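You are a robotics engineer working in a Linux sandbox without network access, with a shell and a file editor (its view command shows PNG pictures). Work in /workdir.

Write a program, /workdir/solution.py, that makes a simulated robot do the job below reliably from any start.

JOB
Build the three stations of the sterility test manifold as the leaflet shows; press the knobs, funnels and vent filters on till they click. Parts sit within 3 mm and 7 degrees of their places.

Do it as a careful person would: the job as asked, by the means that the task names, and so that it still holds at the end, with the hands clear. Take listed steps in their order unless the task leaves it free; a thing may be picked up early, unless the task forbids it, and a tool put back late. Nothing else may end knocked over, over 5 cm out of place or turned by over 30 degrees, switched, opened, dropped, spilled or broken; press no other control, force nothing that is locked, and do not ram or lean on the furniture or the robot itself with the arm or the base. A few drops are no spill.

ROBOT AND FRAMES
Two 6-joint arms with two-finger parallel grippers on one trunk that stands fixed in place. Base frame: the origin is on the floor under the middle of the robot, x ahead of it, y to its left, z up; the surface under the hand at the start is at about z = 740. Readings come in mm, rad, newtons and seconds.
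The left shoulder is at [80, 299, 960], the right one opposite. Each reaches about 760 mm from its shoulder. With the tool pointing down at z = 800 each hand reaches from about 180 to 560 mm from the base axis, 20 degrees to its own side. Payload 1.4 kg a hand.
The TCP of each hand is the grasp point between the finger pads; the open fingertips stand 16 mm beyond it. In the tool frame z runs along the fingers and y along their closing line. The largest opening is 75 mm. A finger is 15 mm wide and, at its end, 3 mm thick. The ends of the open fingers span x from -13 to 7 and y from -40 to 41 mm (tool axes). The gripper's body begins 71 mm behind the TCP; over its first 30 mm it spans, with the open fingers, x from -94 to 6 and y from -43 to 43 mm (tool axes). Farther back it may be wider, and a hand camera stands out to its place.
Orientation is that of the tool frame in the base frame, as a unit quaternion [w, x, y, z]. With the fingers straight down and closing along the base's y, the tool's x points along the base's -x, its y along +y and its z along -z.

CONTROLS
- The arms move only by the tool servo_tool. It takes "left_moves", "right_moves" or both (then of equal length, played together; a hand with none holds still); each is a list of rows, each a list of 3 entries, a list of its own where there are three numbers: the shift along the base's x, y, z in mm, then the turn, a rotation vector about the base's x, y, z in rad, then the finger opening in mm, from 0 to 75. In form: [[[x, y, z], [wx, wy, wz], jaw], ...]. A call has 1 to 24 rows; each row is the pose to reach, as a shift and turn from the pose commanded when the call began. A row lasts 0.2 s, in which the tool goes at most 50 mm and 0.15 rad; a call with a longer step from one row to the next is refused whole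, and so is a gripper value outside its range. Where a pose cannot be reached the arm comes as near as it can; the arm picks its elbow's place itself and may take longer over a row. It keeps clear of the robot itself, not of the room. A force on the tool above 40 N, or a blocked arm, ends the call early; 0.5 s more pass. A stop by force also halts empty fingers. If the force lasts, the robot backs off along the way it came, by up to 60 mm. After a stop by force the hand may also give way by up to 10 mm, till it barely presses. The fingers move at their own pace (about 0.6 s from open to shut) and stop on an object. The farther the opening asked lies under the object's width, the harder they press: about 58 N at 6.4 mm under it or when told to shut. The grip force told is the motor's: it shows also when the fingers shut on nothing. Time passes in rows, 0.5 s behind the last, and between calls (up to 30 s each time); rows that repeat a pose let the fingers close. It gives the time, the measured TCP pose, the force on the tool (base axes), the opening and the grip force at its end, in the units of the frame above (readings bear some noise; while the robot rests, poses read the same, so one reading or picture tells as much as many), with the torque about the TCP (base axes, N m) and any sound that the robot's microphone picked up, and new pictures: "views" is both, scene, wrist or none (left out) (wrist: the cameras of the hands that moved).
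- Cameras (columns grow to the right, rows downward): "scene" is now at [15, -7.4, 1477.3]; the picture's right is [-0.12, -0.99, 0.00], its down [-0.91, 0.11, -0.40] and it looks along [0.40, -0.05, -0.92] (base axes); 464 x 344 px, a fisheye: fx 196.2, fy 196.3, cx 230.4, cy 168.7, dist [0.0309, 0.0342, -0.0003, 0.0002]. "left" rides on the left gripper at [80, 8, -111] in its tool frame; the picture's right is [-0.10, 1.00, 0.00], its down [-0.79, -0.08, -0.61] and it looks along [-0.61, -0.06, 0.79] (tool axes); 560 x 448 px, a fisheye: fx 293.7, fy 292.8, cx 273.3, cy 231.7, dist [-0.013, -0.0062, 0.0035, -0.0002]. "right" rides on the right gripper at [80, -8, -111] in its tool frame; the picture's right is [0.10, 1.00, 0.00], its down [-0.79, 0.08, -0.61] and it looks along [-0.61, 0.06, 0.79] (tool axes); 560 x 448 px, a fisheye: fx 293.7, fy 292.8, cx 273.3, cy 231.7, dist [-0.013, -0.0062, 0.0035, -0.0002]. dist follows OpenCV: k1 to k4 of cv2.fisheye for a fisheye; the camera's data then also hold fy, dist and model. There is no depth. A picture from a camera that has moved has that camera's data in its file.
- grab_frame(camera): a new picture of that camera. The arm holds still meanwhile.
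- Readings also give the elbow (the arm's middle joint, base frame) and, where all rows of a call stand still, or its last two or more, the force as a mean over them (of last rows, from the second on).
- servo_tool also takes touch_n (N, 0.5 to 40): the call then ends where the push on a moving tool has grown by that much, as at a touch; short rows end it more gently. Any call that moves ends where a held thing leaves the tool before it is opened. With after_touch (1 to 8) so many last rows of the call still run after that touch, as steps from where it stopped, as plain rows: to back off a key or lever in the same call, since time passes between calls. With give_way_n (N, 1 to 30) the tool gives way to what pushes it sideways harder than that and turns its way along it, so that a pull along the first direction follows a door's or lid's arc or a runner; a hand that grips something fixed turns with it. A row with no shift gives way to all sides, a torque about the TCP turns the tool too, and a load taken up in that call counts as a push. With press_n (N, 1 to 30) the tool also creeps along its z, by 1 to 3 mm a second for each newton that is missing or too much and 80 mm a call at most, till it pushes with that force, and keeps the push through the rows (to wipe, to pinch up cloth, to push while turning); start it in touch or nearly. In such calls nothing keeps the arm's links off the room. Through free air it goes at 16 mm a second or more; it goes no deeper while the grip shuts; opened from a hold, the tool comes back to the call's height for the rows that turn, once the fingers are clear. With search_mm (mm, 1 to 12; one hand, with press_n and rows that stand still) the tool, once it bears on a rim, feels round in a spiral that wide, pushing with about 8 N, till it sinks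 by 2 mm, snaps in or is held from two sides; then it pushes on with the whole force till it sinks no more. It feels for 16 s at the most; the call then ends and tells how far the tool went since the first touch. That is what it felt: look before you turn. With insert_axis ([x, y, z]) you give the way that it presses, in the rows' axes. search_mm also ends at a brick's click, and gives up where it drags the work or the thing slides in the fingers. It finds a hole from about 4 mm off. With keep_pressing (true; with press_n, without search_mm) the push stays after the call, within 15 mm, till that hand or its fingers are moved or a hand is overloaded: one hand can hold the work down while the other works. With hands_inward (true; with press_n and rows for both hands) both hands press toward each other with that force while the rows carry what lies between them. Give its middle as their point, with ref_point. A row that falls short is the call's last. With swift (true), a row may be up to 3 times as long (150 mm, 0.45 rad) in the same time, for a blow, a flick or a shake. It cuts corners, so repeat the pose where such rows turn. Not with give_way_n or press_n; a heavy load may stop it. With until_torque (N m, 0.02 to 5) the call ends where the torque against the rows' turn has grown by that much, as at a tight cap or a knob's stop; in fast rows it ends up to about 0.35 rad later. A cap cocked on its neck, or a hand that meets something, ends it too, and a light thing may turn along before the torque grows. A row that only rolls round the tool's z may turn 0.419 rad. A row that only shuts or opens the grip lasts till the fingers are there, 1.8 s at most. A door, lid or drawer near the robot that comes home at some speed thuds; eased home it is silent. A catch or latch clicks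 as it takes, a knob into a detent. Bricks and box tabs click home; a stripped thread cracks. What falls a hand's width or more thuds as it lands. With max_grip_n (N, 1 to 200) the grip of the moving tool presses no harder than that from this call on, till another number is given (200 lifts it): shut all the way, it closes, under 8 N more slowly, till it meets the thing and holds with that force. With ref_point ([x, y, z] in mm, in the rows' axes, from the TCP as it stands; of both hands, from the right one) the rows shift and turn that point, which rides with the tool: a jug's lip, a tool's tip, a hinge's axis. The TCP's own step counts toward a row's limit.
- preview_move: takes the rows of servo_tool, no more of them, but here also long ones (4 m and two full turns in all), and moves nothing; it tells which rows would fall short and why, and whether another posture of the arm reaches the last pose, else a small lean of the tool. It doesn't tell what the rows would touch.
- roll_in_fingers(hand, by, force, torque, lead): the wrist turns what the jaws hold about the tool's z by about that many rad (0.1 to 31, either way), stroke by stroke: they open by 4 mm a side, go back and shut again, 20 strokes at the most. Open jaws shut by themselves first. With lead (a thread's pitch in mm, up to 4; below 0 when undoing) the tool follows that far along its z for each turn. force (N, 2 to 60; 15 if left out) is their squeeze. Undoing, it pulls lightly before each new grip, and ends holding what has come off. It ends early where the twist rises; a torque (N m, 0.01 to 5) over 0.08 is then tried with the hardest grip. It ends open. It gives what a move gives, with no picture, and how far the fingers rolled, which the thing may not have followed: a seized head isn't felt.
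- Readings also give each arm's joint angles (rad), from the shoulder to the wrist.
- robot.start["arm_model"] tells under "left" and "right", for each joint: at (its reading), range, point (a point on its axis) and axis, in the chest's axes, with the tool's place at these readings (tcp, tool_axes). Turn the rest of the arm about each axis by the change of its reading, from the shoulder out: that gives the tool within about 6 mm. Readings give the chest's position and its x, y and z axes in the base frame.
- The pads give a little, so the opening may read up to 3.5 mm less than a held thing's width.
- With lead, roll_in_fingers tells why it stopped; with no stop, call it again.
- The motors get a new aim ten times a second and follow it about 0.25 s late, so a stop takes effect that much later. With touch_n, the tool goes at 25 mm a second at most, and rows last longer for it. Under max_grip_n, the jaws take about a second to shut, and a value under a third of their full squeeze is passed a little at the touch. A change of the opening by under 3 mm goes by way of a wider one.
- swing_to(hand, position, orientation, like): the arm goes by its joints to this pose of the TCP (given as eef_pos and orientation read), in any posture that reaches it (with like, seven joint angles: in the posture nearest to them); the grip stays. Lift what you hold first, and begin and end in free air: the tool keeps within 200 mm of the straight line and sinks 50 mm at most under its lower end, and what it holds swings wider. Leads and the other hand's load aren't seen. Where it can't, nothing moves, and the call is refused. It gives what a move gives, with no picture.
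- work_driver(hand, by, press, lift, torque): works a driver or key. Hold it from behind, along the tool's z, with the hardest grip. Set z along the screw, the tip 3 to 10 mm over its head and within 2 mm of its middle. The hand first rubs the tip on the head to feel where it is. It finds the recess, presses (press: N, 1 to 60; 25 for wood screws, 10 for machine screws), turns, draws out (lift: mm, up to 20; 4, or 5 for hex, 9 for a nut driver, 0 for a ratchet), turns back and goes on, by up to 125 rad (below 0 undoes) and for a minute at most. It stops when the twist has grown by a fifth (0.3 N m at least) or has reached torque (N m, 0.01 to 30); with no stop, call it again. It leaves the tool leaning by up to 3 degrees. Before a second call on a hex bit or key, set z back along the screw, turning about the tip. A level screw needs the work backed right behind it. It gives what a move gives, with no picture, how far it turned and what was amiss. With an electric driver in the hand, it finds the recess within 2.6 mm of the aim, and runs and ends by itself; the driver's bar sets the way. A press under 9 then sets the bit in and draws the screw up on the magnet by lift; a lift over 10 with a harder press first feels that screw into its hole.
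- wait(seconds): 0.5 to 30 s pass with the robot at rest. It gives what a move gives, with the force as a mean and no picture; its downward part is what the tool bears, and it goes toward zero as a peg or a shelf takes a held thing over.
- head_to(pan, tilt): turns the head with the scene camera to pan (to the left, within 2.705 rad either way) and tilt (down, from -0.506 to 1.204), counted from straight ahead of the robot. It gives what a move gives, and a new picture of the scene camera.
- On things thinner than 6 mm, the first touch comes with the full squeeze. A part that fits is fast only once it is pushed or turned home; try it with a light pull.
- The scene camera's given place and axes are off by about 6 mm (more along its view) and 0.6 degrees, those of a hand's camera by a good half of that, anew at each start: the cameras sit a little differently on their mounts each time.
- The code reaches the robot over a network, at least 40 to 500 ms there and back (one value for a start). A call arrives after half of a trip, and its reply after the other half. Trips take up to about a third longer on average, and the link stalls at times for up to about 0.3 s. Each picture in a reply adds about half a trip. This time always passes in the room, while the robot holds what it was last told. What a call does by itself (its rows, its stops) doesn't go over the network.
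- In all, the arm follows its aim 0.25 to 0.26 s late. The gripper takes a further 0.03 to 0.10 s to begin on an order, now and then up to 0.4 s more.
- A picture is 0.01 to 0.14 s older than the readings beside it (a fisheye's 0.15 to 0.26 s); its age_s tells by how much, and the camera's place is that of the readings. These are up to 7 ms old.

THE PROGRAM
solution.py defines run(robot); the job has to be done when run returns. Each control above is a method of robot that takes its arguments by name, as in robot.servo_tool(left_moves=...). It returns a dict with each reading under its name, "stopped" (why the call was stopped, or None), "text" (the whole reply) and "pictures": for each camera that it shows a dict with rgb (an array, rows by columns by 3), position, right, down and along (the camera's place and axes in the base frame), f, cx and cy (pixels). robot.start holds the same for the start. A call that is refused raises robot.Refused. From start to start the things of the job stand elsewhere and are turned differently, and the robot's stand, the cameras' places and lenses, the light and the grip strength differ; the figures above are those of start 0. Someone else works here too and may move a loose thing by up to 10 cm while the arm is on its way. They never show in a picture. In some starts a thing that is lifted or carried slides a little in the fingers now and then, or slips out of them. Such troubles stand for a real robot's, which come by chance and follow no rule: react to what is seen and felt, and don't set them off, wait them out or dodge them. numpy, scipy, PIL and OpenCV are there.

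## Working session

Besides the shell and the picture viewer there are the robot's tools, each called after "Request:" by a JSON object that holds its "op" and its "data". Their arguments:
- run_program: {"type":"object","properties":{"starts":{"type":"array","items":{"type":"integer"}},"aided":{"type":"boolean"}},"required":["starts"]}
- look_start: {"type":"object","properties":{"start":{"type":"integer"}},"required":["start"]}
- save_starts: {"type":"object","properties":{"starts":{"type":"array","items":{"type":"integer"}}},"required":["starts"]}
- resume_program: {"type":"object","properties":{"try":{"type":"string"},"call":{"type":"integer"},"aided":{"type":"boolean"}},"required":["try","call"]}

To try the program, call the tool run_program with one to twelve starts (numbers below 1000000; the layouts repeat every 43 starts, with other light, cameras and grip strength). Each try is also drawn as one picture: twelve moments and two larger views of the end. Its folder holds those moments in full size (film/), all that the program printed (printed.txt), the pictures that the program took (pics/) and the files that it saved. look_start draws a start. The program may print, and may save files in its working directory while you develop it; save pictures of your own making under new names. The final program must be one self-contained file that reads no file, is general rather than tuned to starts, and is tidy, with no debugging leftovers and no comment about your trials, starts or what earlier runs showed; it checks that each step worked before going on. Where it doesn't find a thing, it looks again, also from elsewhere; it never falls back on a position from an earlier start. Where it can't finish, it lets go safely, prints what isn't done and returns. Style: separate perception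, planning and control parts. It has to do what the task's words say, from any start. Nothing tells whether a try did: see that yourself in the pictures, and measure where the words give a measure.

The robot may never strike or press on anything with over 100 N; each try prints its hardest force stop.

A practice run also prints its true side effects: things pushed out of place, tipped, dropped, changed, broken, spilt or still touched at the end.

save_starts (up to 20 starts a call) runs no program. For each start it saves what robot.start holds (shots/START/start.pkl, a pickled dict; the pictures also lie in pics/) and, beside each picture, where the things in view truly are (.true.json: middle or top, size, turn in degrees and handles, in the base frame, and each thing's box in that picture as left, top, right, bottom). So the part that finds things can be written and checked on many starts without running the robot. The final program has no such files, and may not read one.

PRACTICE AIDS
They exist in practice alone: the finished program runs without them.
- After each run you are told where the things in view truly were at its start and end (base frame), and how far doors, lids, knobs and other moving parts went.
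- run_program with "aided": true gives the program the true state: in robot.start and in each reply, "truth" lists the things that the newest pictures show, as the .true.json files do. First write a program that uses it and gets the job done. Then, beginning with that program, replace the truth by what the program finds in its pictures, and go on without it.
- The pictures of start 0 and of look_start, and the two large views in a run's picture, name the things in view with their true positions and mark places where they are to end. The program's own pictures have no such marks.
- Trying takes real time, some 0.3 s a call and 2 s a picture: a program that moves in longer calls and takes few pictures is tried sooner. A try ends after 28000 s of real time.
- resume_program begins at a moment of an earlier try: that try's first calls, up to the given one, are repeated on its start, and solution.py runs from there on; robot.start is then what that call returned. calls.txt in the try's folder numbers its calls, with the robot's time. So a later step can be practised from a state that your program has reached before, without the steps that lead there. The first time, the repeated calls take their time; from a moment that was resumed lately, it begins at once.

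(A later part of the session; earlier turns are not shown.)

View /workdir/v/a.png

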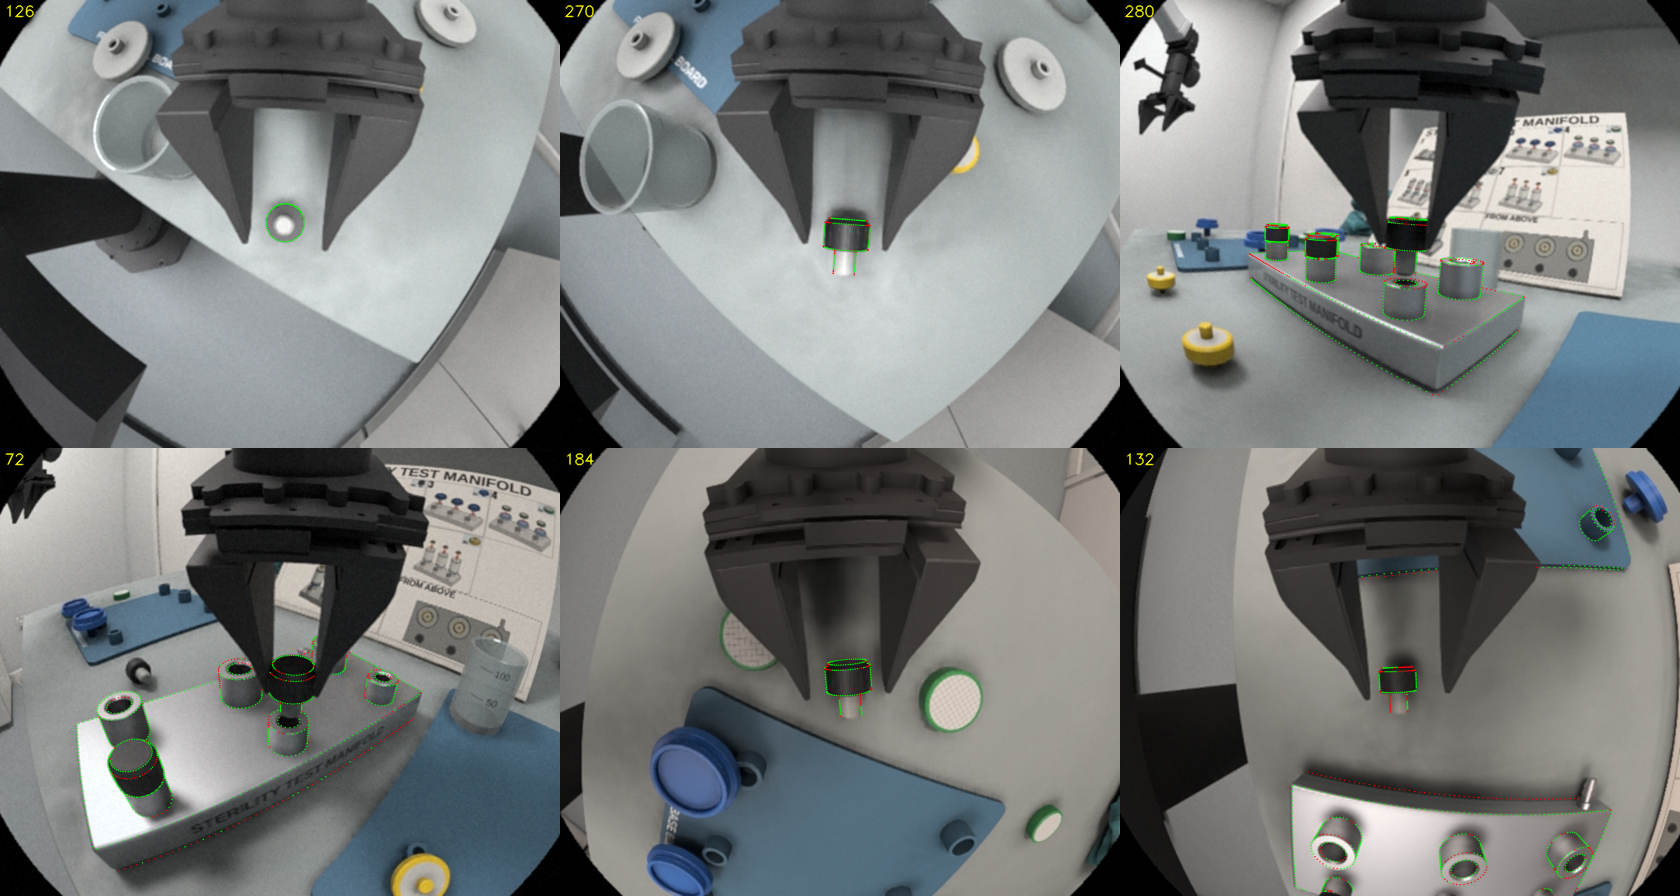

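```bash
cd /workdir/dev; wc -l src/*.py; cat src/a_*.py src/b_*.py src/c_*.py src/d_*.py
```

```text
   87 src/a_geometry.py
  227 src/b_shapes.py
  262 src/c_view.py
  100 src/d_arm.py
  167 src/e_detect.py
  155 src/f_world.py
  211 src/g_plan.py
  109 src/h_control.py
  259 src/i_job.py
 1577 total
"""Builds the three stations of the sterility test manifold.

The leaflet's order is kept: knobs, filter bases, membranes, funnels, lids, vent filters.
Perception fits the known outlines of the parts to the hand cameras' pictures, planning chooses
reachable and collision-free hand poses, and control carries them out and checks each step.
Lengths are in mm and angles in rad; poses are 4 x 4 matrices.
"""
import itertools
from dataclasses import dataclass, field

import cv2
import numpy as np

# ======================================================================================
# Geometry
# ======================================================================================

UP = np.array([0.0, 0.0, 1.0])
DEG = np.pi / 180
TABLE = 740.0
SIDE = {"left": 1.0, "right": -1.0}


def norm(v):
    return np.linalg.norm(v, axis=-1)


def unit(v):
    v = np.asarray(v, float)
    return v / (norm(v)[..., None] + 1e-12)


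def wrap(angle):
    return (angle + np.pi) % (2 * np.pi) - np.pi


def rot(vector):
    return cv2.Rodrigues(np.array(vector, float))[0]


def rotvec(matrix):
    return cv2.Rodrigues(np.array(matrix, float))[0].ravel()


def angle_between(a, b):
    return float(np.arctan2(norm(np.cross(a, b)), np.dot(a, b)))


def turn_onto(a, b):
    """The least rotation that takes direction a to direction b."""
    axis = np.cross(a, b)
    if norm(axis) < 1e-9:
        axis = np.cross(a, [0.6, 0.8, 0.1])
    return rot(unit(axis) * angle_between(a, b))


def pose(rotation=None, position=(0, 0, 0)):
    matrix = np.eye(4)
    if rotation is not None:
        matrix[:3, :3] = rotation
    matrix[:3, 3] = position
    return matrix


def inv(matrix):
    return pose(matrix[:3, :3].T, -matrix[:3, :3].T @ matrix[:3, 3])


def apply(matrix, points):
    return np.asarray(points, float) @ matrix[:3, :3].T + matrix[:3, 3]


def shifted(matrix, shift):
    return pose(matrix[:3, :3], matrix[:3, 3] + shift)


def turned(matrix, rotation, about):
    return pose(rotation @ matrix[:3, :3], about + rotation @ (matrix[:3, 3] - about))


def nudged(matrix, twist):
    """The pose shifted by twist[:3] and turned about its own origin by twist[3:]."""
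    return pose(rot(twist[3:]) @ matrix[:3, :3], matrix[:3, 3] + twist[:3])


def twist_between(start, end):
    return np.r_[end[:3, 3] - start[:3, 3], rotvec(end[:3, :3] @ start[:3, :3].T)]
# ======================================================================================
# Perception: shapes
# ======================================================================================


class Shape:
    """The edges that a thing shows and the solids that hide edges, in the thing's own frame.

    rings: (x, y, z, radius) circles; tubes: (x, y, z0, z1, outer, inner) upright solids whose
    flanks are edges too; lines: pairs of points; hulls: convex solids as rows (normal, offset).
    """

    def __init__(self, rings=(), tubes=(), lines=(), hulls=(), spacing=2.0):
        self.rings, self.lines = np.array(rings, float).reshape(-1, 4), lines
        self.tubes = np.array(tubes, float).reshape(-1, 6)
        self.hulls = [np.array(hull, float) for hull in hulls]
        points, tangents = [np.zeros((0, 3))], [np.zeros((0, 3))]
        for x, y, z, radius in rings:
            a = np.linspace(0, 2 * np.pi, max(14, int(2 * np.pi * radius / spacing)), endpoint=False)
            points.append(np.c_[x + radius * np.cos(a), y + radius * np.sin(a), z + 0 * a])
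            tangents.append(np.c_[-np.sin(a), np.cos(a), 0 * a])
        for start, end in np.array(lines, float).reshape(-1, 2, 3):
            count = max(2, int(norm(end - start) / spacing / 1.5))
            points.append(start + (np.arange(count)[:, None] + 0.5) / count * (end - start))
            tangents.append(np.tile(unit(end - start), (count, 1)))
        self.points, self.tangents = np.vstack(points), np.vstack(tangents)
        self.flanks = np.array([(x, y, z, outer, side) for x, y, z0, z1, outer, _ in self.tubes
                                for z in np.arange(z0 + 1.5, z1 - 1, spacing * 0.75)
                                for side in (-1, 1)]).reshape(-1, 5)

    def edges(self, eye):
        """Points and tangents of all edges for an eye at this place, hidden ones included."""
        centre, radius, side = self.flanks[:, :3], self.flanks[:, 3], self.flanks[:, 4]
        to_eye = eye[:2] - centre[:, :2]
        a = np.arctan2(to_eye[:, 1], to_eye[:, 0]) + side * np.arccos(np.minimum(1, radius / (norm(to_eye) + 1e-9)))
        flank = centre + radius[:, None] * np.c_[np.cos(a), np.sin(a), 0 * a]
        return np.vstack([self.points, flank]), np.vstack([self.tangents, np.tile(UP, (len(flank), 1))])

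    def hides(self, eye, points, margin):
        """Which points the solids, grown by the margin, hide from the eye."""
        ray = points - eye
        ray = np.where(np.abs(ray) < 1e-9, 1e-9, ray)
        hidden = np.zeros(len(points), bool)
        if len(self.tubes):
            x, y, z0, z1, outer, inner = self.tubes.T[:, :, None]
            ta, tb = (z0 - margin - eye[2]) / ray[:, 2], (z1 + margin - eye[2]) / ray[:, 2]
            t0, t1 = np.maximum(np.minimum(ta, tb), 0), np.minimum(np.maximum(ta, tb), 1)
            a = ray[:, 0] ** 2 + ray[:, 1] ** 2
            b = (eye[0] - x) * ray[:, 0] + (eye[1] - y) * ray[:, 1]
            c = (eye[0] - x) ** 2 + (eye[1] - y) ** 2
            first, nearest, last = (a * t * t + 2 * b * t + c for t in (t0, np.clip(-b / a, t0, t1), t1))
            in_wall = (inner == 0) | (np.maximum(first, last) > np.maximum(inner - margin, 0) ** 2)
            hidden |= ((t0 < t1) & (nearest < (outer + margin) ** 2) & in_wall).any(0)
        for hull in self.hulls:
            rate = hull[:, :3] @ ray.T
            t = (hull[:, 3] + margin - hull[:, :3] @ eye)[:, None] / np.where(np.abs(rate) < 1e-9, 1e-9, rate)
            hidden |= np.where(rate < 0, t, 0).max(0).clip(0) < np.where(rate >= 0, t, 1).min(0).clip(None, 1)
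        return hidden

    def distance(self, points):
        """Distance of points from the solids, with bores counted as filled."""
        nearest = np.full(points.shape[:-1], np.inf)
        for x, y, z0, z1, outer, _ in self.tubes:
            out = np.hypot(points[..., 0] - x, points[..., 1] - y) - outer
            over = np.abs(points[..., 2] - (z0 + z1) / 2) - (z1 - z0) / 2
            nearest = np.minimum(nearest, np.where((out > 0) & (over > 0), np.hypot(out, over), np.maximum(out, over)))
        for hull in self.hulls:
            nearest = np.minimum(nearest, (points @ hull[:, :3].T - hull[:, 3]).max(-1))
        return nearest


@dataclass(eq=False)
class Body:
    """A shape at a pose."""
    shape: Shape
    pose: np.ndarray

    @property
    def place(self):
        return self.pose[:3, 3]

    @property
    def axis(self):
        return self.pose[:3, 2]

    def hides(self, eye, points, margin):
        back = inv(self.pose)
        return self.shape.hides(apply(back, eye), apply(back, points), margin)

    def distance(self, points):
        return self.shape.distance(apply(inv(self.pose), points))


def box_hull(low, high):
    return np.c_[np.vstack([-np.eye(3), np.eye(3)]), np.r_[-np.array(low, float), high]]


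def lathe(rings, tubes, spacing):
    return Shape([(0, 0, *ring) for ring in rings], [(0, 0, *tube) for tube in tubes], spacing=spacing)


@dataclass(eq=False)
class Kind:
    """A sort of part. Its frame has the origin in the middle of its lower end and z along its axis."""
    name: str
    shape: Shape
    radius: float   # of the band that the fingers hold
    middle: float   # height of the middle of that band
    hold: float     # height at which fingers from above pinch it
    seat: tuple     # y and z of its origin in the manifold's frame once it is mounted
    depth: float    # how far it enters its seat
    clicks: bool
    rests: tuple    # tilts in degrees at which it can lie on a level surface
    share: float    # least share of its band that shows its colour


class Part(Body):
    """One of the parts to be mounted; one in its seat also knows its station."""

    def __init__(self, kind, at, station=None):
        super().__init__(kind.shape, at)
        self.kind, self.station = kind, station

    @property
    def centre(self):
        return self.place + self.kind.middle * self.axis

    @property
    def tilt(self):
        return angle_between(self.axis, UP)


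KNOB = Kind("valve knob", lathe(
    [(31.2, 10.2), (28.9, 12.05), (15.9, 12.05), (0.5, 5.2)],
    [(0, 15.9, 5.7, 0), (15.9, 28.9, 12.05, 0), (28.9, 31.2, 10.2, 0)], 1.2),
    radius=12.05, middle=22.5, hold=22.0, seat=(-47.25, 30.5), depth=15.0, clicks=True,
    rests=(0, 90, 180), share=0.6)
BASE = Kind("filter base", lathe(
    [(36.4, 23.7), (36.4, 20.5), (32, 20.5), (28.4, 23.7), (28.4, 27.45), (20.8, 27.45), (0.5, 7.25)],
    [(0, 20.8, 7.75, 0), (20.8, 28.4, 27.45, 0), (28.4, 32, 23.7, 0), (32, 36.4, 23.7, 20.5)], 2.5),
    radius=27.45, middle=24.5, hold=22.5, seat=(10.7, 32.0), depth=20.0, clicks=False,
    rests=(0, 45, 180), share=0.7)
MEMBRANE = Kind("membrane disc", lathe(
    [(13.8, 17.25), (12.2, 19.35), (0, 19.35)],
    [(0, 12.2, 19.35, 0), (12.2, 13.8, 17.25, 0)], 1.5),
    radius=19.5, middle=7.0, hold=11.5, seat=(10.7, 64.5), depth=4.0, clicks=False,
    rests=(0, 90, 180), share=0.25)
FUNNEL = Kind("filter funnel", lathe(
    [(67.6, 27.4), (67.6, 24.8), (9, 27.4), (0.5, 27.4)],
    [(0.5, 9, 27.4, 24.8), (9, 67.6, 27.4, 24.8)], 2.0),
    radius=27.4, middle=34.0, hold=46.0, seat=(10.7, 60.7), depth=8.0, clicks=True,
    rests=(0, 90, 180), share=0.7)
LID = Kind("funnel lid", lathe(
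    [(0, 23.5), (7.8, 27.35), (15.6, 27.35), (16.8, 6.35), (25, 6.35), (25, 2.85)],
    [(0, 7.8, 23.5, 0), (7.8, 15.6, 27.35, 0), (16.8, 25, 6.35, 2.85)], 1.5),
    radius=27.35, middle=11.7, hold=13.8, seat=(10.7, 121.7), depth=7.0, clicks=False,
    rests=(0, 156), share=0.7)
VENT = Kind("vent filter", lathe(
    [(9.4, 13.85), (16.4, 13.85), (17.4, 10.85), (17.4, 3.2), (24, 3.2)],
    [(0, 9.4, 2.6, 0), (9.4, 16.4, 13.85, 0), (17.4, 24, 3.2, 0)], 1.2),
    radius=13.9, middle=12.9, hold=11.5, seat=(10.7, 138.0), depth=8.5, clicks=True,
    rests=(0, 36, 144, 180), share=0.4)
KINDS = (KNOB, BASE, MEMBRANE, FUNNEL, LID, VENT)
SITS_ON = {MEMBRANE: BASE, FUNNEL: BASE, LID: FUNNEL, VENT: LID}
STATIONS = (-85.0, 0.0, 85.0)


def rectangle(left, right, front, back, height, corner=0.0):
    return ([((x, front + corner, height), (x, back - corner, height)) for x in (left, right)]
            + [((left + corner, y, height), (right - corner, y, height)) for y in (front, back)])


def sockets(places, floor, top, radius, bore):
    """The rings and the tubes of upright sockets."""
    return ([(*place, *ring) for place in places for ring in ((top, radius), (top, bore), (floor, radius))],
            [(*place, floor, top, radius, bore) for place in places])


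def manifold_shape():
    for_bases = sockets([(x, BASE.seat[0]) for x in STATIONS], 28.5, 51.6, 14.9, 8.4)
    for_knobs = sockets([(x, KNOB.seat[0]) for x in STATIONS], 28.5, 45.6, 11.4, 6.15)
    lines = rectangle(-123.6, 123.6, -64.85, 42.3, 0) + rectangle(-123.6, 123.6, -64.85, 42.3, 27.1)
    hulls = [box_hull((-123.6, -64.85, 0), (123.6, 42.3, 27.1)), box_hull((97, 42.3, 8), (111, 68, 20))]
    return Shape(for_bases[0] + for_knobs[0], for_bases[1] + for_knobs[1], lines, hulls, 2.5)


def assembly_shape(mounted):
    """The manifold and the parts mounted on it as one shape."""
    rings, tubes = [MANIFOLD.rings], [MANIFOLD.tubes]
    for kind, station in mounted:
        rings.append(kind.shape.rings + (station, *kind.seat, 0))
        tubes.append(kind.shape.tubes + (station, *kind.seat, kind.seat[1], 0, 0))
    return Shape(np.vstack(rings), np.vstack(tubes), MANIFOLD.lines, MANIFOLD.hulls, 2.5)


def board_shape(*rows):
    """A board with rows of three holders, each row given as x, top, radius and bore."""
    rings, tubes = zip(*(sockets([(x, y) for y in STATIONS], 6, *sizes) for x, *sizes in rows))
    lines = rectangle(-125.1, 125.1, -120.1, 120.1, 6, 12) + rectangle(-125.1, 125.1, -120.1, 120.1, 0, 12)
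    return Shape(sum(rings, []), sum(tubes, []), lines, [box_hull((-125.1, -120.1, 0), (125.1, 120.1, 6))], 3.5)


def leaflet_shape():
    leaning, hull = rot([0, 30 * DEG, 0]), box_hull((-2.5, -210, 0), (200, 210, 305))
    hull[:, :3] = hull[:, :3] @ leaning.T
    corners = np.array([(-2.5, -210, 4.3), (-2.5, 210, 4.3), (-2.5, 210, 305), (-2.5, -210, 305)]) @ leaning.T
    return Shape(lines=list(zip(corners, np.roll(corners, 1, 0))), hulls=[hull], spacing=5)


MANIFOLD, LEAFLET = manifold_shape(), leaflet_shape()
BOARDS = {"left": board_shape((-74.9, 21.5, 9.8, 6.4), (85.2, 26.3, 11.8, 8.4)), "right": board_shape((-75, 15, 6.15, 3))}


def gripper_shapes(side, opening):
    """The edges of the fingers, and the solids of the gripper, in the tool frame."""
    lines, hulls = [], [box_hull((-94, -50, -200), (8, 50, -63))]
    for finger in (-1, 1):
        mirror, shift = np.array([1, finger * side, 1]), np.array([0, opening / 2, 0])
        heel = -71.2 if finger > 0 else -64.05
        edges = [((6.34, 3.56, 7.4), (6.34, 7.09, -12.6)), ((6.34, 7.09, -12.6), (6.34, 23, -50.9)),
                 ((-13.58, 0, 5.4), (-43.64, 0, -40.6)), ((6.34, 23, heel), (-25, 23, heel))]
        lines += list((np.array(edges + 3 * [((5.91, 0, 14.3), (5.91, 2.5, 14.3))]) + shift) * mirror)
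        for outer, low, high in (((0, 0.985, 0.174, 4.8), -12.6, 14.3), ((0, 0.924, 0.384, 1.7), heel, -12.6)):
            faces = np.array([outer, (0, 1, 0, 23), (0, -1, 0, 0), (1, 0, 0, 6.34), (-0.837, 0, 0.547, 14.3),
                              (0, 0, -1, -low), (0, 0, 1, high)])
            hulls.append(np.c_[faces[:, :3] * mirror, faces[:, 3] + faces[:, :3] @ shift])
    return Shape(lines=lines, spacing=1.0), Shape(hulls=hulls)
# ======================================================================================
# Perception: pictures and outline fitting
# ======================================================================================


class View:
    """A fisheye picture with the pose of its camera."""

    BINS = 8

    def __init__(self, picture):
        self.rgb = np.ascontiguousarray(picture["rgb"], dtype=np.uint8)
        self.focal = np.array([picture["f"], picture["fy"]], float)
        self.centre = np.array([picture["cx"], picture["cy"]], float)
        self.dist = np.array(picture["dist"], float)
        u, _, vt = np.linalg.svd(np.c_[picture["right"], picture["down"], picture["along"]])
        self.pose = pose(u @ vt, picture["position"])
        self.arm, self.joints, self.tints, self.screens = None, None, None, []
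        red, green, blue = cv2.split(255 * (self.rgb.astype(np.float32) / 255) ** 0.7)
< truncated lines 345-411 >
...7 * cv2.GaussianBlur(strength, (0, 0), 2.0) - 0.3, 0)
            strength, facing = strength / (strength + 1.5), np.arctan2(2 * xy, xx - yy)
            maps = []
            for k in range(self.BINS):
                along = strength * np.maximum(np.cos(facing - np.float32(2 * np.pi * k / self.BINS)), 0) ** 3
                along = cv2.dilate(along, cv2.getStructuringElement(cv2.MORPH_ELLIPSE, (2 * width + 1,) * 2))
                along = cv2.GaussianBlur(along, (0, 0), 0.4 + 0.5 * width)
                maps.append(along - 0.7 * cv2.blur(along, (8 * width + 9,) * 2))
            self._ridges[width] = np.pad(np.array(maps)[:, 2:-2, 2:-2], ((0, 0), (2, 2), (2, 2)))
        return self._ridges[width]

    def ridge_values(self, pixels, normals, width):
        maps = self.ridges(width)
        bins = np.round(np.arctan2(normals[..., 1], normals[..., 0]) / np.pi * self.BINS).astype(np.int32) % self.BINS
        column = (pixels[..., 0] + 0.5).astype(np.int32).clip(0, maps.shape[2] - 1)
        row = (pixels[..., 1] + 0.5).astype(np.int32).clip(0, maps.shape[1] - 1)
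        return maps.ravel()[(bins * maps.shape[1] + row) * maps.shape[2] + column]

    def edge_peaks(self, pixels, normals, reach, keep=4):
        """Offsets along each normal of the strongest edges that cross it, and how sure each is."""
        steps = np.arange(-reach - 1.5, reach + 1.6, 0.5)
        line = pixels[:, None] + steps[None, :, None] * normals[:, None]
        along = (normals[:, ::-1] * [1, -1])[:, None]
        before, middle, after = (self.sample(self.tones, line + side * along) for side in (-1.3, 0, 1.3))
        profile = (before + middle + after) / 3
        slope = norm(profile[:, 2:] - profile[:, :-2])
        slope = cv2.blur(slope, (3, 1))
        sideways = norm(after - before)[:, 2:-2] / 2.6
        left, top, right = slope[:, :-2], slope[:, 1:-1], slope[:, 2:]
        strength = np.where((top > left) & (top >= right) & (sideways < 0.7 * top), top, 0)
        place = steps[2:-2] + 0.25 * (right - left) / np.maximum(2 * top - left - right, 1e-6)
        best = np.argsort(-strength, axis=1)[:, :keep]
        strength = np.maximum(np.take_along_axis(strength, best, 1) - 1.2, 0)
        return np.take_along_axis(place, best, 1).clip(-reach - 2, reach + 2), strength / (strength + 3.0)


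class Outline:
    """The edge points of a body that a view should show."""

    def __init__(self, view, body, others=()):
        self.view, self.body = view, body
        eye = apply(inv(body.pose), view.eye)
        local, tangents = body.shape.edges(eye)
        points = apply(body.pose, local)
        pixels = view.project(points)
        along = view.project(points + 0.2 * tangents @ body.pose[:3, :3].T) - pixels
        index = np.flatnonzero(view.covers(pixels) & (norm(along) * norm(points - view.eye) > 0.03 * view.focal[0]))
        index = index[~body.shape.hides(eye, local[index], -0.15)]
        for other in others:
            if other is not body and len(index):
                index = index[~other.hides(view.eye, points[index], -0.2)]
        for screen in view.screens:
            index = index[~screen.hides(np.zeros(3), apply(inv(view.pose), points[index]), 0.3)]
        self.index, self.local, self.pixels = index, local[index], pixels[index]
        self.normals = unit(along[index])[:, ::-1] * [-1, 1]

    def __len__(self):
        return len(self.index)

    def find_edges(self, reach):
        self.peaks, self.sureness = self.view.edge_peaks(self.pixels, self.normals, reach)

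    def misses(self, blur):
        """For each point: how far the matching edge lies along its normal, and the match's weight."""
        moved = ((self.view.project(apply(self.body.pose, self.local)) - self.pixels) * self.normals).sum(1)
        gaps = self.peaks - moved[:, None]
        weights = self.sureness * np.exp(-0.5 * (gaps / blur) ** 2)
        total = weights.sum(1)
        return (weights * gaps).sum(1) / (total + 1e-9), total / (total + 0.25)

    def slopes(self, about):
        """Pixels that each point moves along its normal for a twist of the body about a point."""
        points = apply(self.body.pose, self.local)
        moved = self.view.project(points + 0.01 * np.eye(3)[:, None]) - self.view.project(points)
        rate = (moved * self.normals).sum(2).T / 0.01
        return np.c_[rate, np.cross(points - about, rate)]


def spread(shift, turn):
    """Covariance of a twist from the standard deviations of its shift and its turn."""
    return np.diag(np.r_[np.broadcast_to(shift, 3), np.broadcast_to(turn, 3)] ** 2.0)


def wobble(shift, tilt, part):
    """Covariance of the pose of a round part that may have shifted, and tilted about its centre."""
    covariance, lever = spread(shift, 0), np.eye(6)
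    covariance[3:, 3:] = tilt ** 2 * (np.eye(3) - np.outer(part.axis, part.axis))
    lever[:3, 3:] = np.cross(np.eye(3), part.place - part.centre).T
    return lever @ covariance @ lever.T


class Fit:
    """Moves one view or one body until the outlines of the bodies lie on the edges of the views."""

    PIXEL_NOISE = 1.6

    def __init__(self, free, covariance, views, bodies, others=()):
        self.free, self.views, self.bodies, self.others = free, views, bodies, (*bodies, *others)
        self.prior, self.prior_covariance = free.pose.copy(), covariance + spread(1e-3, 1e-5)
        self.covariance, self.score, self.count = self.prior_covariance, 0.0, 0
        self.sign = -1 if isinstance(free, View) else 1

    def outlines(self):
        found = [Outline(view, body, dict.fromkeys(self.others)) for view in self.views for body in self.bodies]
        return [outline for outline in found if len(outline)]

    def surprise(self):
        """Squared standard deviations between the pose and where it was expected."""
        twist = twist_between(self.prior, self.free.pose)
        return float(twist @ np.linalg.solve(self.prior_covariance, twist))

    def refine(self, blurs=(2.0, 1.2, 0.8)):
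        stiffness = np.linalg.inv(self.prior_covariance)
        self.score, self.count, outlines = 0.0, 0, []
        for blur in blurs:
            outlines = self.outlines()
            for outline in outlines:
                outline.find_edges(np.ceil(3 * blur))
            slopes = [self.sign * outline.slopes(self.free.pose[:3, 3]) for outline in outlines]
            for _ in range(4):
                normal, pull = stiffness.copy(), stiffness @ twist_between(self.free.pose, self.prior)
                for outline, slope in zip(outlines, slopes):
                    miss, weight = outline.misses(blur)
                    weighted = slope.T * (weight / (self.PIXEL_NOISE * max(blur, 1)) ** 2)
                    normal, pull = normal + weighted @ slope, pull + weighted @ miss
                self.covariance = np.linalg.inv(normal)
                self.free.pose = nudged(self.free.pose, 1.3 * self.covariance @ pull)
        if outlines:
            weights = np.concatenate([outline.misses(0.7)[1] for outline in outlines])
            self.score, self.count = float(weights.mean()), len(weights)
        return self

    def guesses(self, keep):
        """The most promising distinct poses among many drawn from the prior."""
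        view = self.views[0]
        outlines = [outline for outline in self.outlines() if outline.view is view]
        if not outlines:
            return []
        every = sum(map(len, outlines)) // 130 + 1
        points = np.vstack([apply(outline.body.pose, outline.local) for outline in outlines])[::every]
        normals = np.vstack([outline.normals for outline in outlines])[::every]
        pixels, root = view.project(points), np.linalg.cholesky(self.prior_covariance)
        flow = np.array([view.project(points + self.sign * 0.01 * (mode[:3] + np.cross(mode[3:], points - self.prior[:3, 3])))
                         - pixels for mode in root.T]).reshape(6, -1) / 0.01
        sizes = np.linalg.svd(flow, compute_uv=False) / np.sqrt(len(points))
        if sizes[0] < 1.2:
            return []
        flow, pixels, dice = flow.astype(np.float32), pixels.astype(np.float32), np.random.default_rng(0)

        def best_of(draws, width, count):
            marks = np.concatenate([
                view.ridge_values(pixels + (part.astype(np.float32) @ flow).reshape(len(part), -1, 2), normals, width).mean(1)
                for part in np.array_split(draws, len(draws) // 2000 + 1)]) - 0.001 * (draws ** 2).sum(1)
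            draws, chosen = draws[np.argsort(-marks)[:3000]], []
            while len(draws) and len(chosen) < count:
                chosen.append(draws[0])
                draws = draws[norm((draws - draws[0]) @ scale) > 3]
            return np.array(chosen)

        scale = np.linalg.cholesky(flow.astype(float) @ flow.T / len(points) + 1e-3 * np.eye(6))
        jitter = np.linalg.cholesky(np.linalg.inv(scale @ scale.T / 1.5 ** 2 + 4 * np.eye(6)))
        draws = 1.2 * dice.standard_normal((int(np.clip(12 * np.prod(1 + sizes / 1.5), 500, 60000)), 6))
        draws = best_of(draws, 2, 30)
        for width, count in ((2, 15), (1, keep)):
            draws = np.repeat(draws, 120, axis=0)
            draws = best_of(draws + dice.standard_normal(draws.shape) @ jitter.T, width, count)
        return [nudged(self.prior, root @ draw) for draw in draws]

    def search(self, keep=3):
        """Refines from the prior and from the best guesses, and keeps the best result."""
        results = []
        for guess in [self.prior, *self.guesses(keep)]:
            self.free.pose = guess
            self.refine()
            results.append((self.score * min(1, self.count / 30) - 0.002 * self.surprise(), self.free.pose))
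        self.free.pose = max(results, key=lambda result: result[0])[1]
        return self.refine((0.8,))
# ======================================================================================
# Planning: the arms' kinematics
# ======================================================================================

DOWN = np.diag([-1.0, 1.0, -1.0])


def facing(heading, lean):
    """The tool's orientation with the fingers leaning from straight down toward a heading."""
    return rot(heading * UP) @ rot([0, -lean, 0]) @ DOWN


class Arm:
    """One arm as its motors read it, with the small errors by which the true hand differs from that.

    There is an error twist before each joint, one of the tool, and a last one for the play of the moment.
    """

    LINKS = np.array([(60, 300, 960), (20, 0, 0), (0, 0, 264), (-60, 0, 245), (0, 0, 74), (0, 0, 0),
                      (44, 0, 166.3), (0, 0, 0)])
    LOW = np.array([-2.58, -1.536, 0.45, -1.536, 0.035, -2.059])
    HIGH = np.array([2.58, 2.059, 3.054, 1.536, 3.107, 2.059])
    ZERO = np.array([0, 0, 0, 0, np.pi / 2, 0])
    ERROR_SIZES = np.array([(6.5, 6.5, 6.5, 0.45, 0.45, 0.3), (0.5, 0.5, 0.5, 0.15, 0.5, 0.15),
                            (0.5, 0.5, 1.5, 0.15, 0.35, 0.15), (0.5, 0.5, 1.5, 0.15, 2.6, 0.15),
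                            (0.5, 0.5, 1.3, 1.3, 0.15, 0.15), (0.5, 0.5, 0.5, 0.15, 0.15, 1.9),
                            (1.0, 1.0, 1.0, 0.25, 0.25, 0.25), (0.9, 0.9, 0.9, 0.15, 0.15, 0.15)]
                           ) * [1, 1, 1, DEG, DEG, DEG]

    def __init__(self, name):
        self.name, self.side = name, SIDE[name]
        side = self.side
        self.links = self.LINKS * [1, side, 1]
        self.axes = np.array([(0, 0, -side), (0, 1, 0), (0, 1, 0), (0, 1, 0), (-side, 0, 0), (0, 0, -side)])
        self.errors = np.zeros((8, 6))
        along = unit([-0.609, -0.06 * side, 0.791])
        down = unit(np.cross(along, [-0.098 * side, 0.995, 0]))
        self.camera = pose(np.c_[np.cross(down, along), down, along], [80.4, 8.2 * side, -111.1])

    def frames(self, joints, errors):
        """The frames in which the six joints turn, and the tool frame."""
        frame, found = pose(), []
        turns = np.vstack([self.axes * (joints - self.ZERO)[:, None], np.zeros((2, 3))])
        for link, error, turn in zip(self.links, errors, turns):
            found.append(frame @ pose(rot(error[3:]), link + error[:3]))
            frame = found[-1] @ pose(rot(turn))
        return found

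    def as_read(self, joints):
        return self.frames(joints, 0 * self.errors)[-1]

    def tool(self, joints):
        return self.frames(joints, self.errors)[-1]

    def error_slopes(self, joints, point):
        """The twist of the hand about a point for a change of each error."""
        columns = []
        for frame in self.frames(joints, self.errors):
            axes = frame[:3, :3].T
            columns += [np.c_[axes, 0 * axes], np.c_[np.cross(axes, point - frame[:3, 3]), axes]]
        return np.vstack(columns).T

    def jacobian(self, joints, point):
        return np.einsum("ijk,jk->ij", self.error_slopes(joints, point).reshape(6, 8, 6)[:, :6, 3:], self.axes)

    def solve_as_read(self, poses):
        """The joint angles of an error-free arm for any number of tool poses."""
        x, z = poses[..., :3, 0], poses[..., :3, 2]
        wrist = poses[..., :3, 3] - 44 * x - 166.3 * z - self.links[0]
        out = unit(wrist * [1, 1, 0])
        across = np.cross(UP, out)
        pitch = np.arctan2((z * out).sum(-1), z[..., 2]) % (2 * np.pi)
        swing = np.arcsin((z * across).sum(-1).clip(-1, 1))
        far, high = norm(wrist[..., :2]) - 74 * np.sin(pitch) - 20, wrist[..., 2] - 74 * np.cos(pitch)
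        upper, fore = 264.0, np.hypot(245, 60)
        bend = np.arccos(((far ** 2 + high ** 2 - upper ** 2 - fore ** 2) / (2 * upper * fore)).clip(-1, 1))
        shoulder = np.arctan2(far, high) - np.arctan2(fore * np.sin(bend), upper + fore * np.cos(bend))
        elbow = bend + np.arctan2(60, 245)
        roll = np.arctan2((x * across).sum(-1), (poses[..., :3, 1] * across).sum(-1))
        return np.stack([-self.side * np.arctan2(out[..., 1], out[..., 0]), shoulder, elbow, pitch - shoulder - elbow,
                         np.pi / 2 + self.side * swing, -self.side * roll], -1)

    def solve_roughly(self, poses):
        """The joint readings for any number of true tool poses, allowing for the largest errors only."""
        foot = pose(None, self.links[0]) @ inv(self.frames(self.ZERO, self.errors)[0])
        return self.solve_as_read(foot @ poses) - np.r_[0, (self.errors[1:6, 3:] * self.axes[1:]).sum(1)]

    def solve(self, goal):
        """The joint readings that bring the true tool to a pose, or as near as the joints allow."""
        joints = self.within_limits(self.solve_roughly(goal))
        for _ in range(3):
            now = self.tool(joints)
            joints = self.within_limits(joints + np.linalg.solve(self.jacobian(joints, now[:3, 3]), twist_between(now, goal)))
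        return joints

    def within_limits(self, joints):
        return np.clip(joints, self.LOW + 0.005, self.HIGH - 0.005)

    def leeway(self, joints):
        return np.minimum(joints - self.LOW, self.HIGH - joints).min(-1)
```

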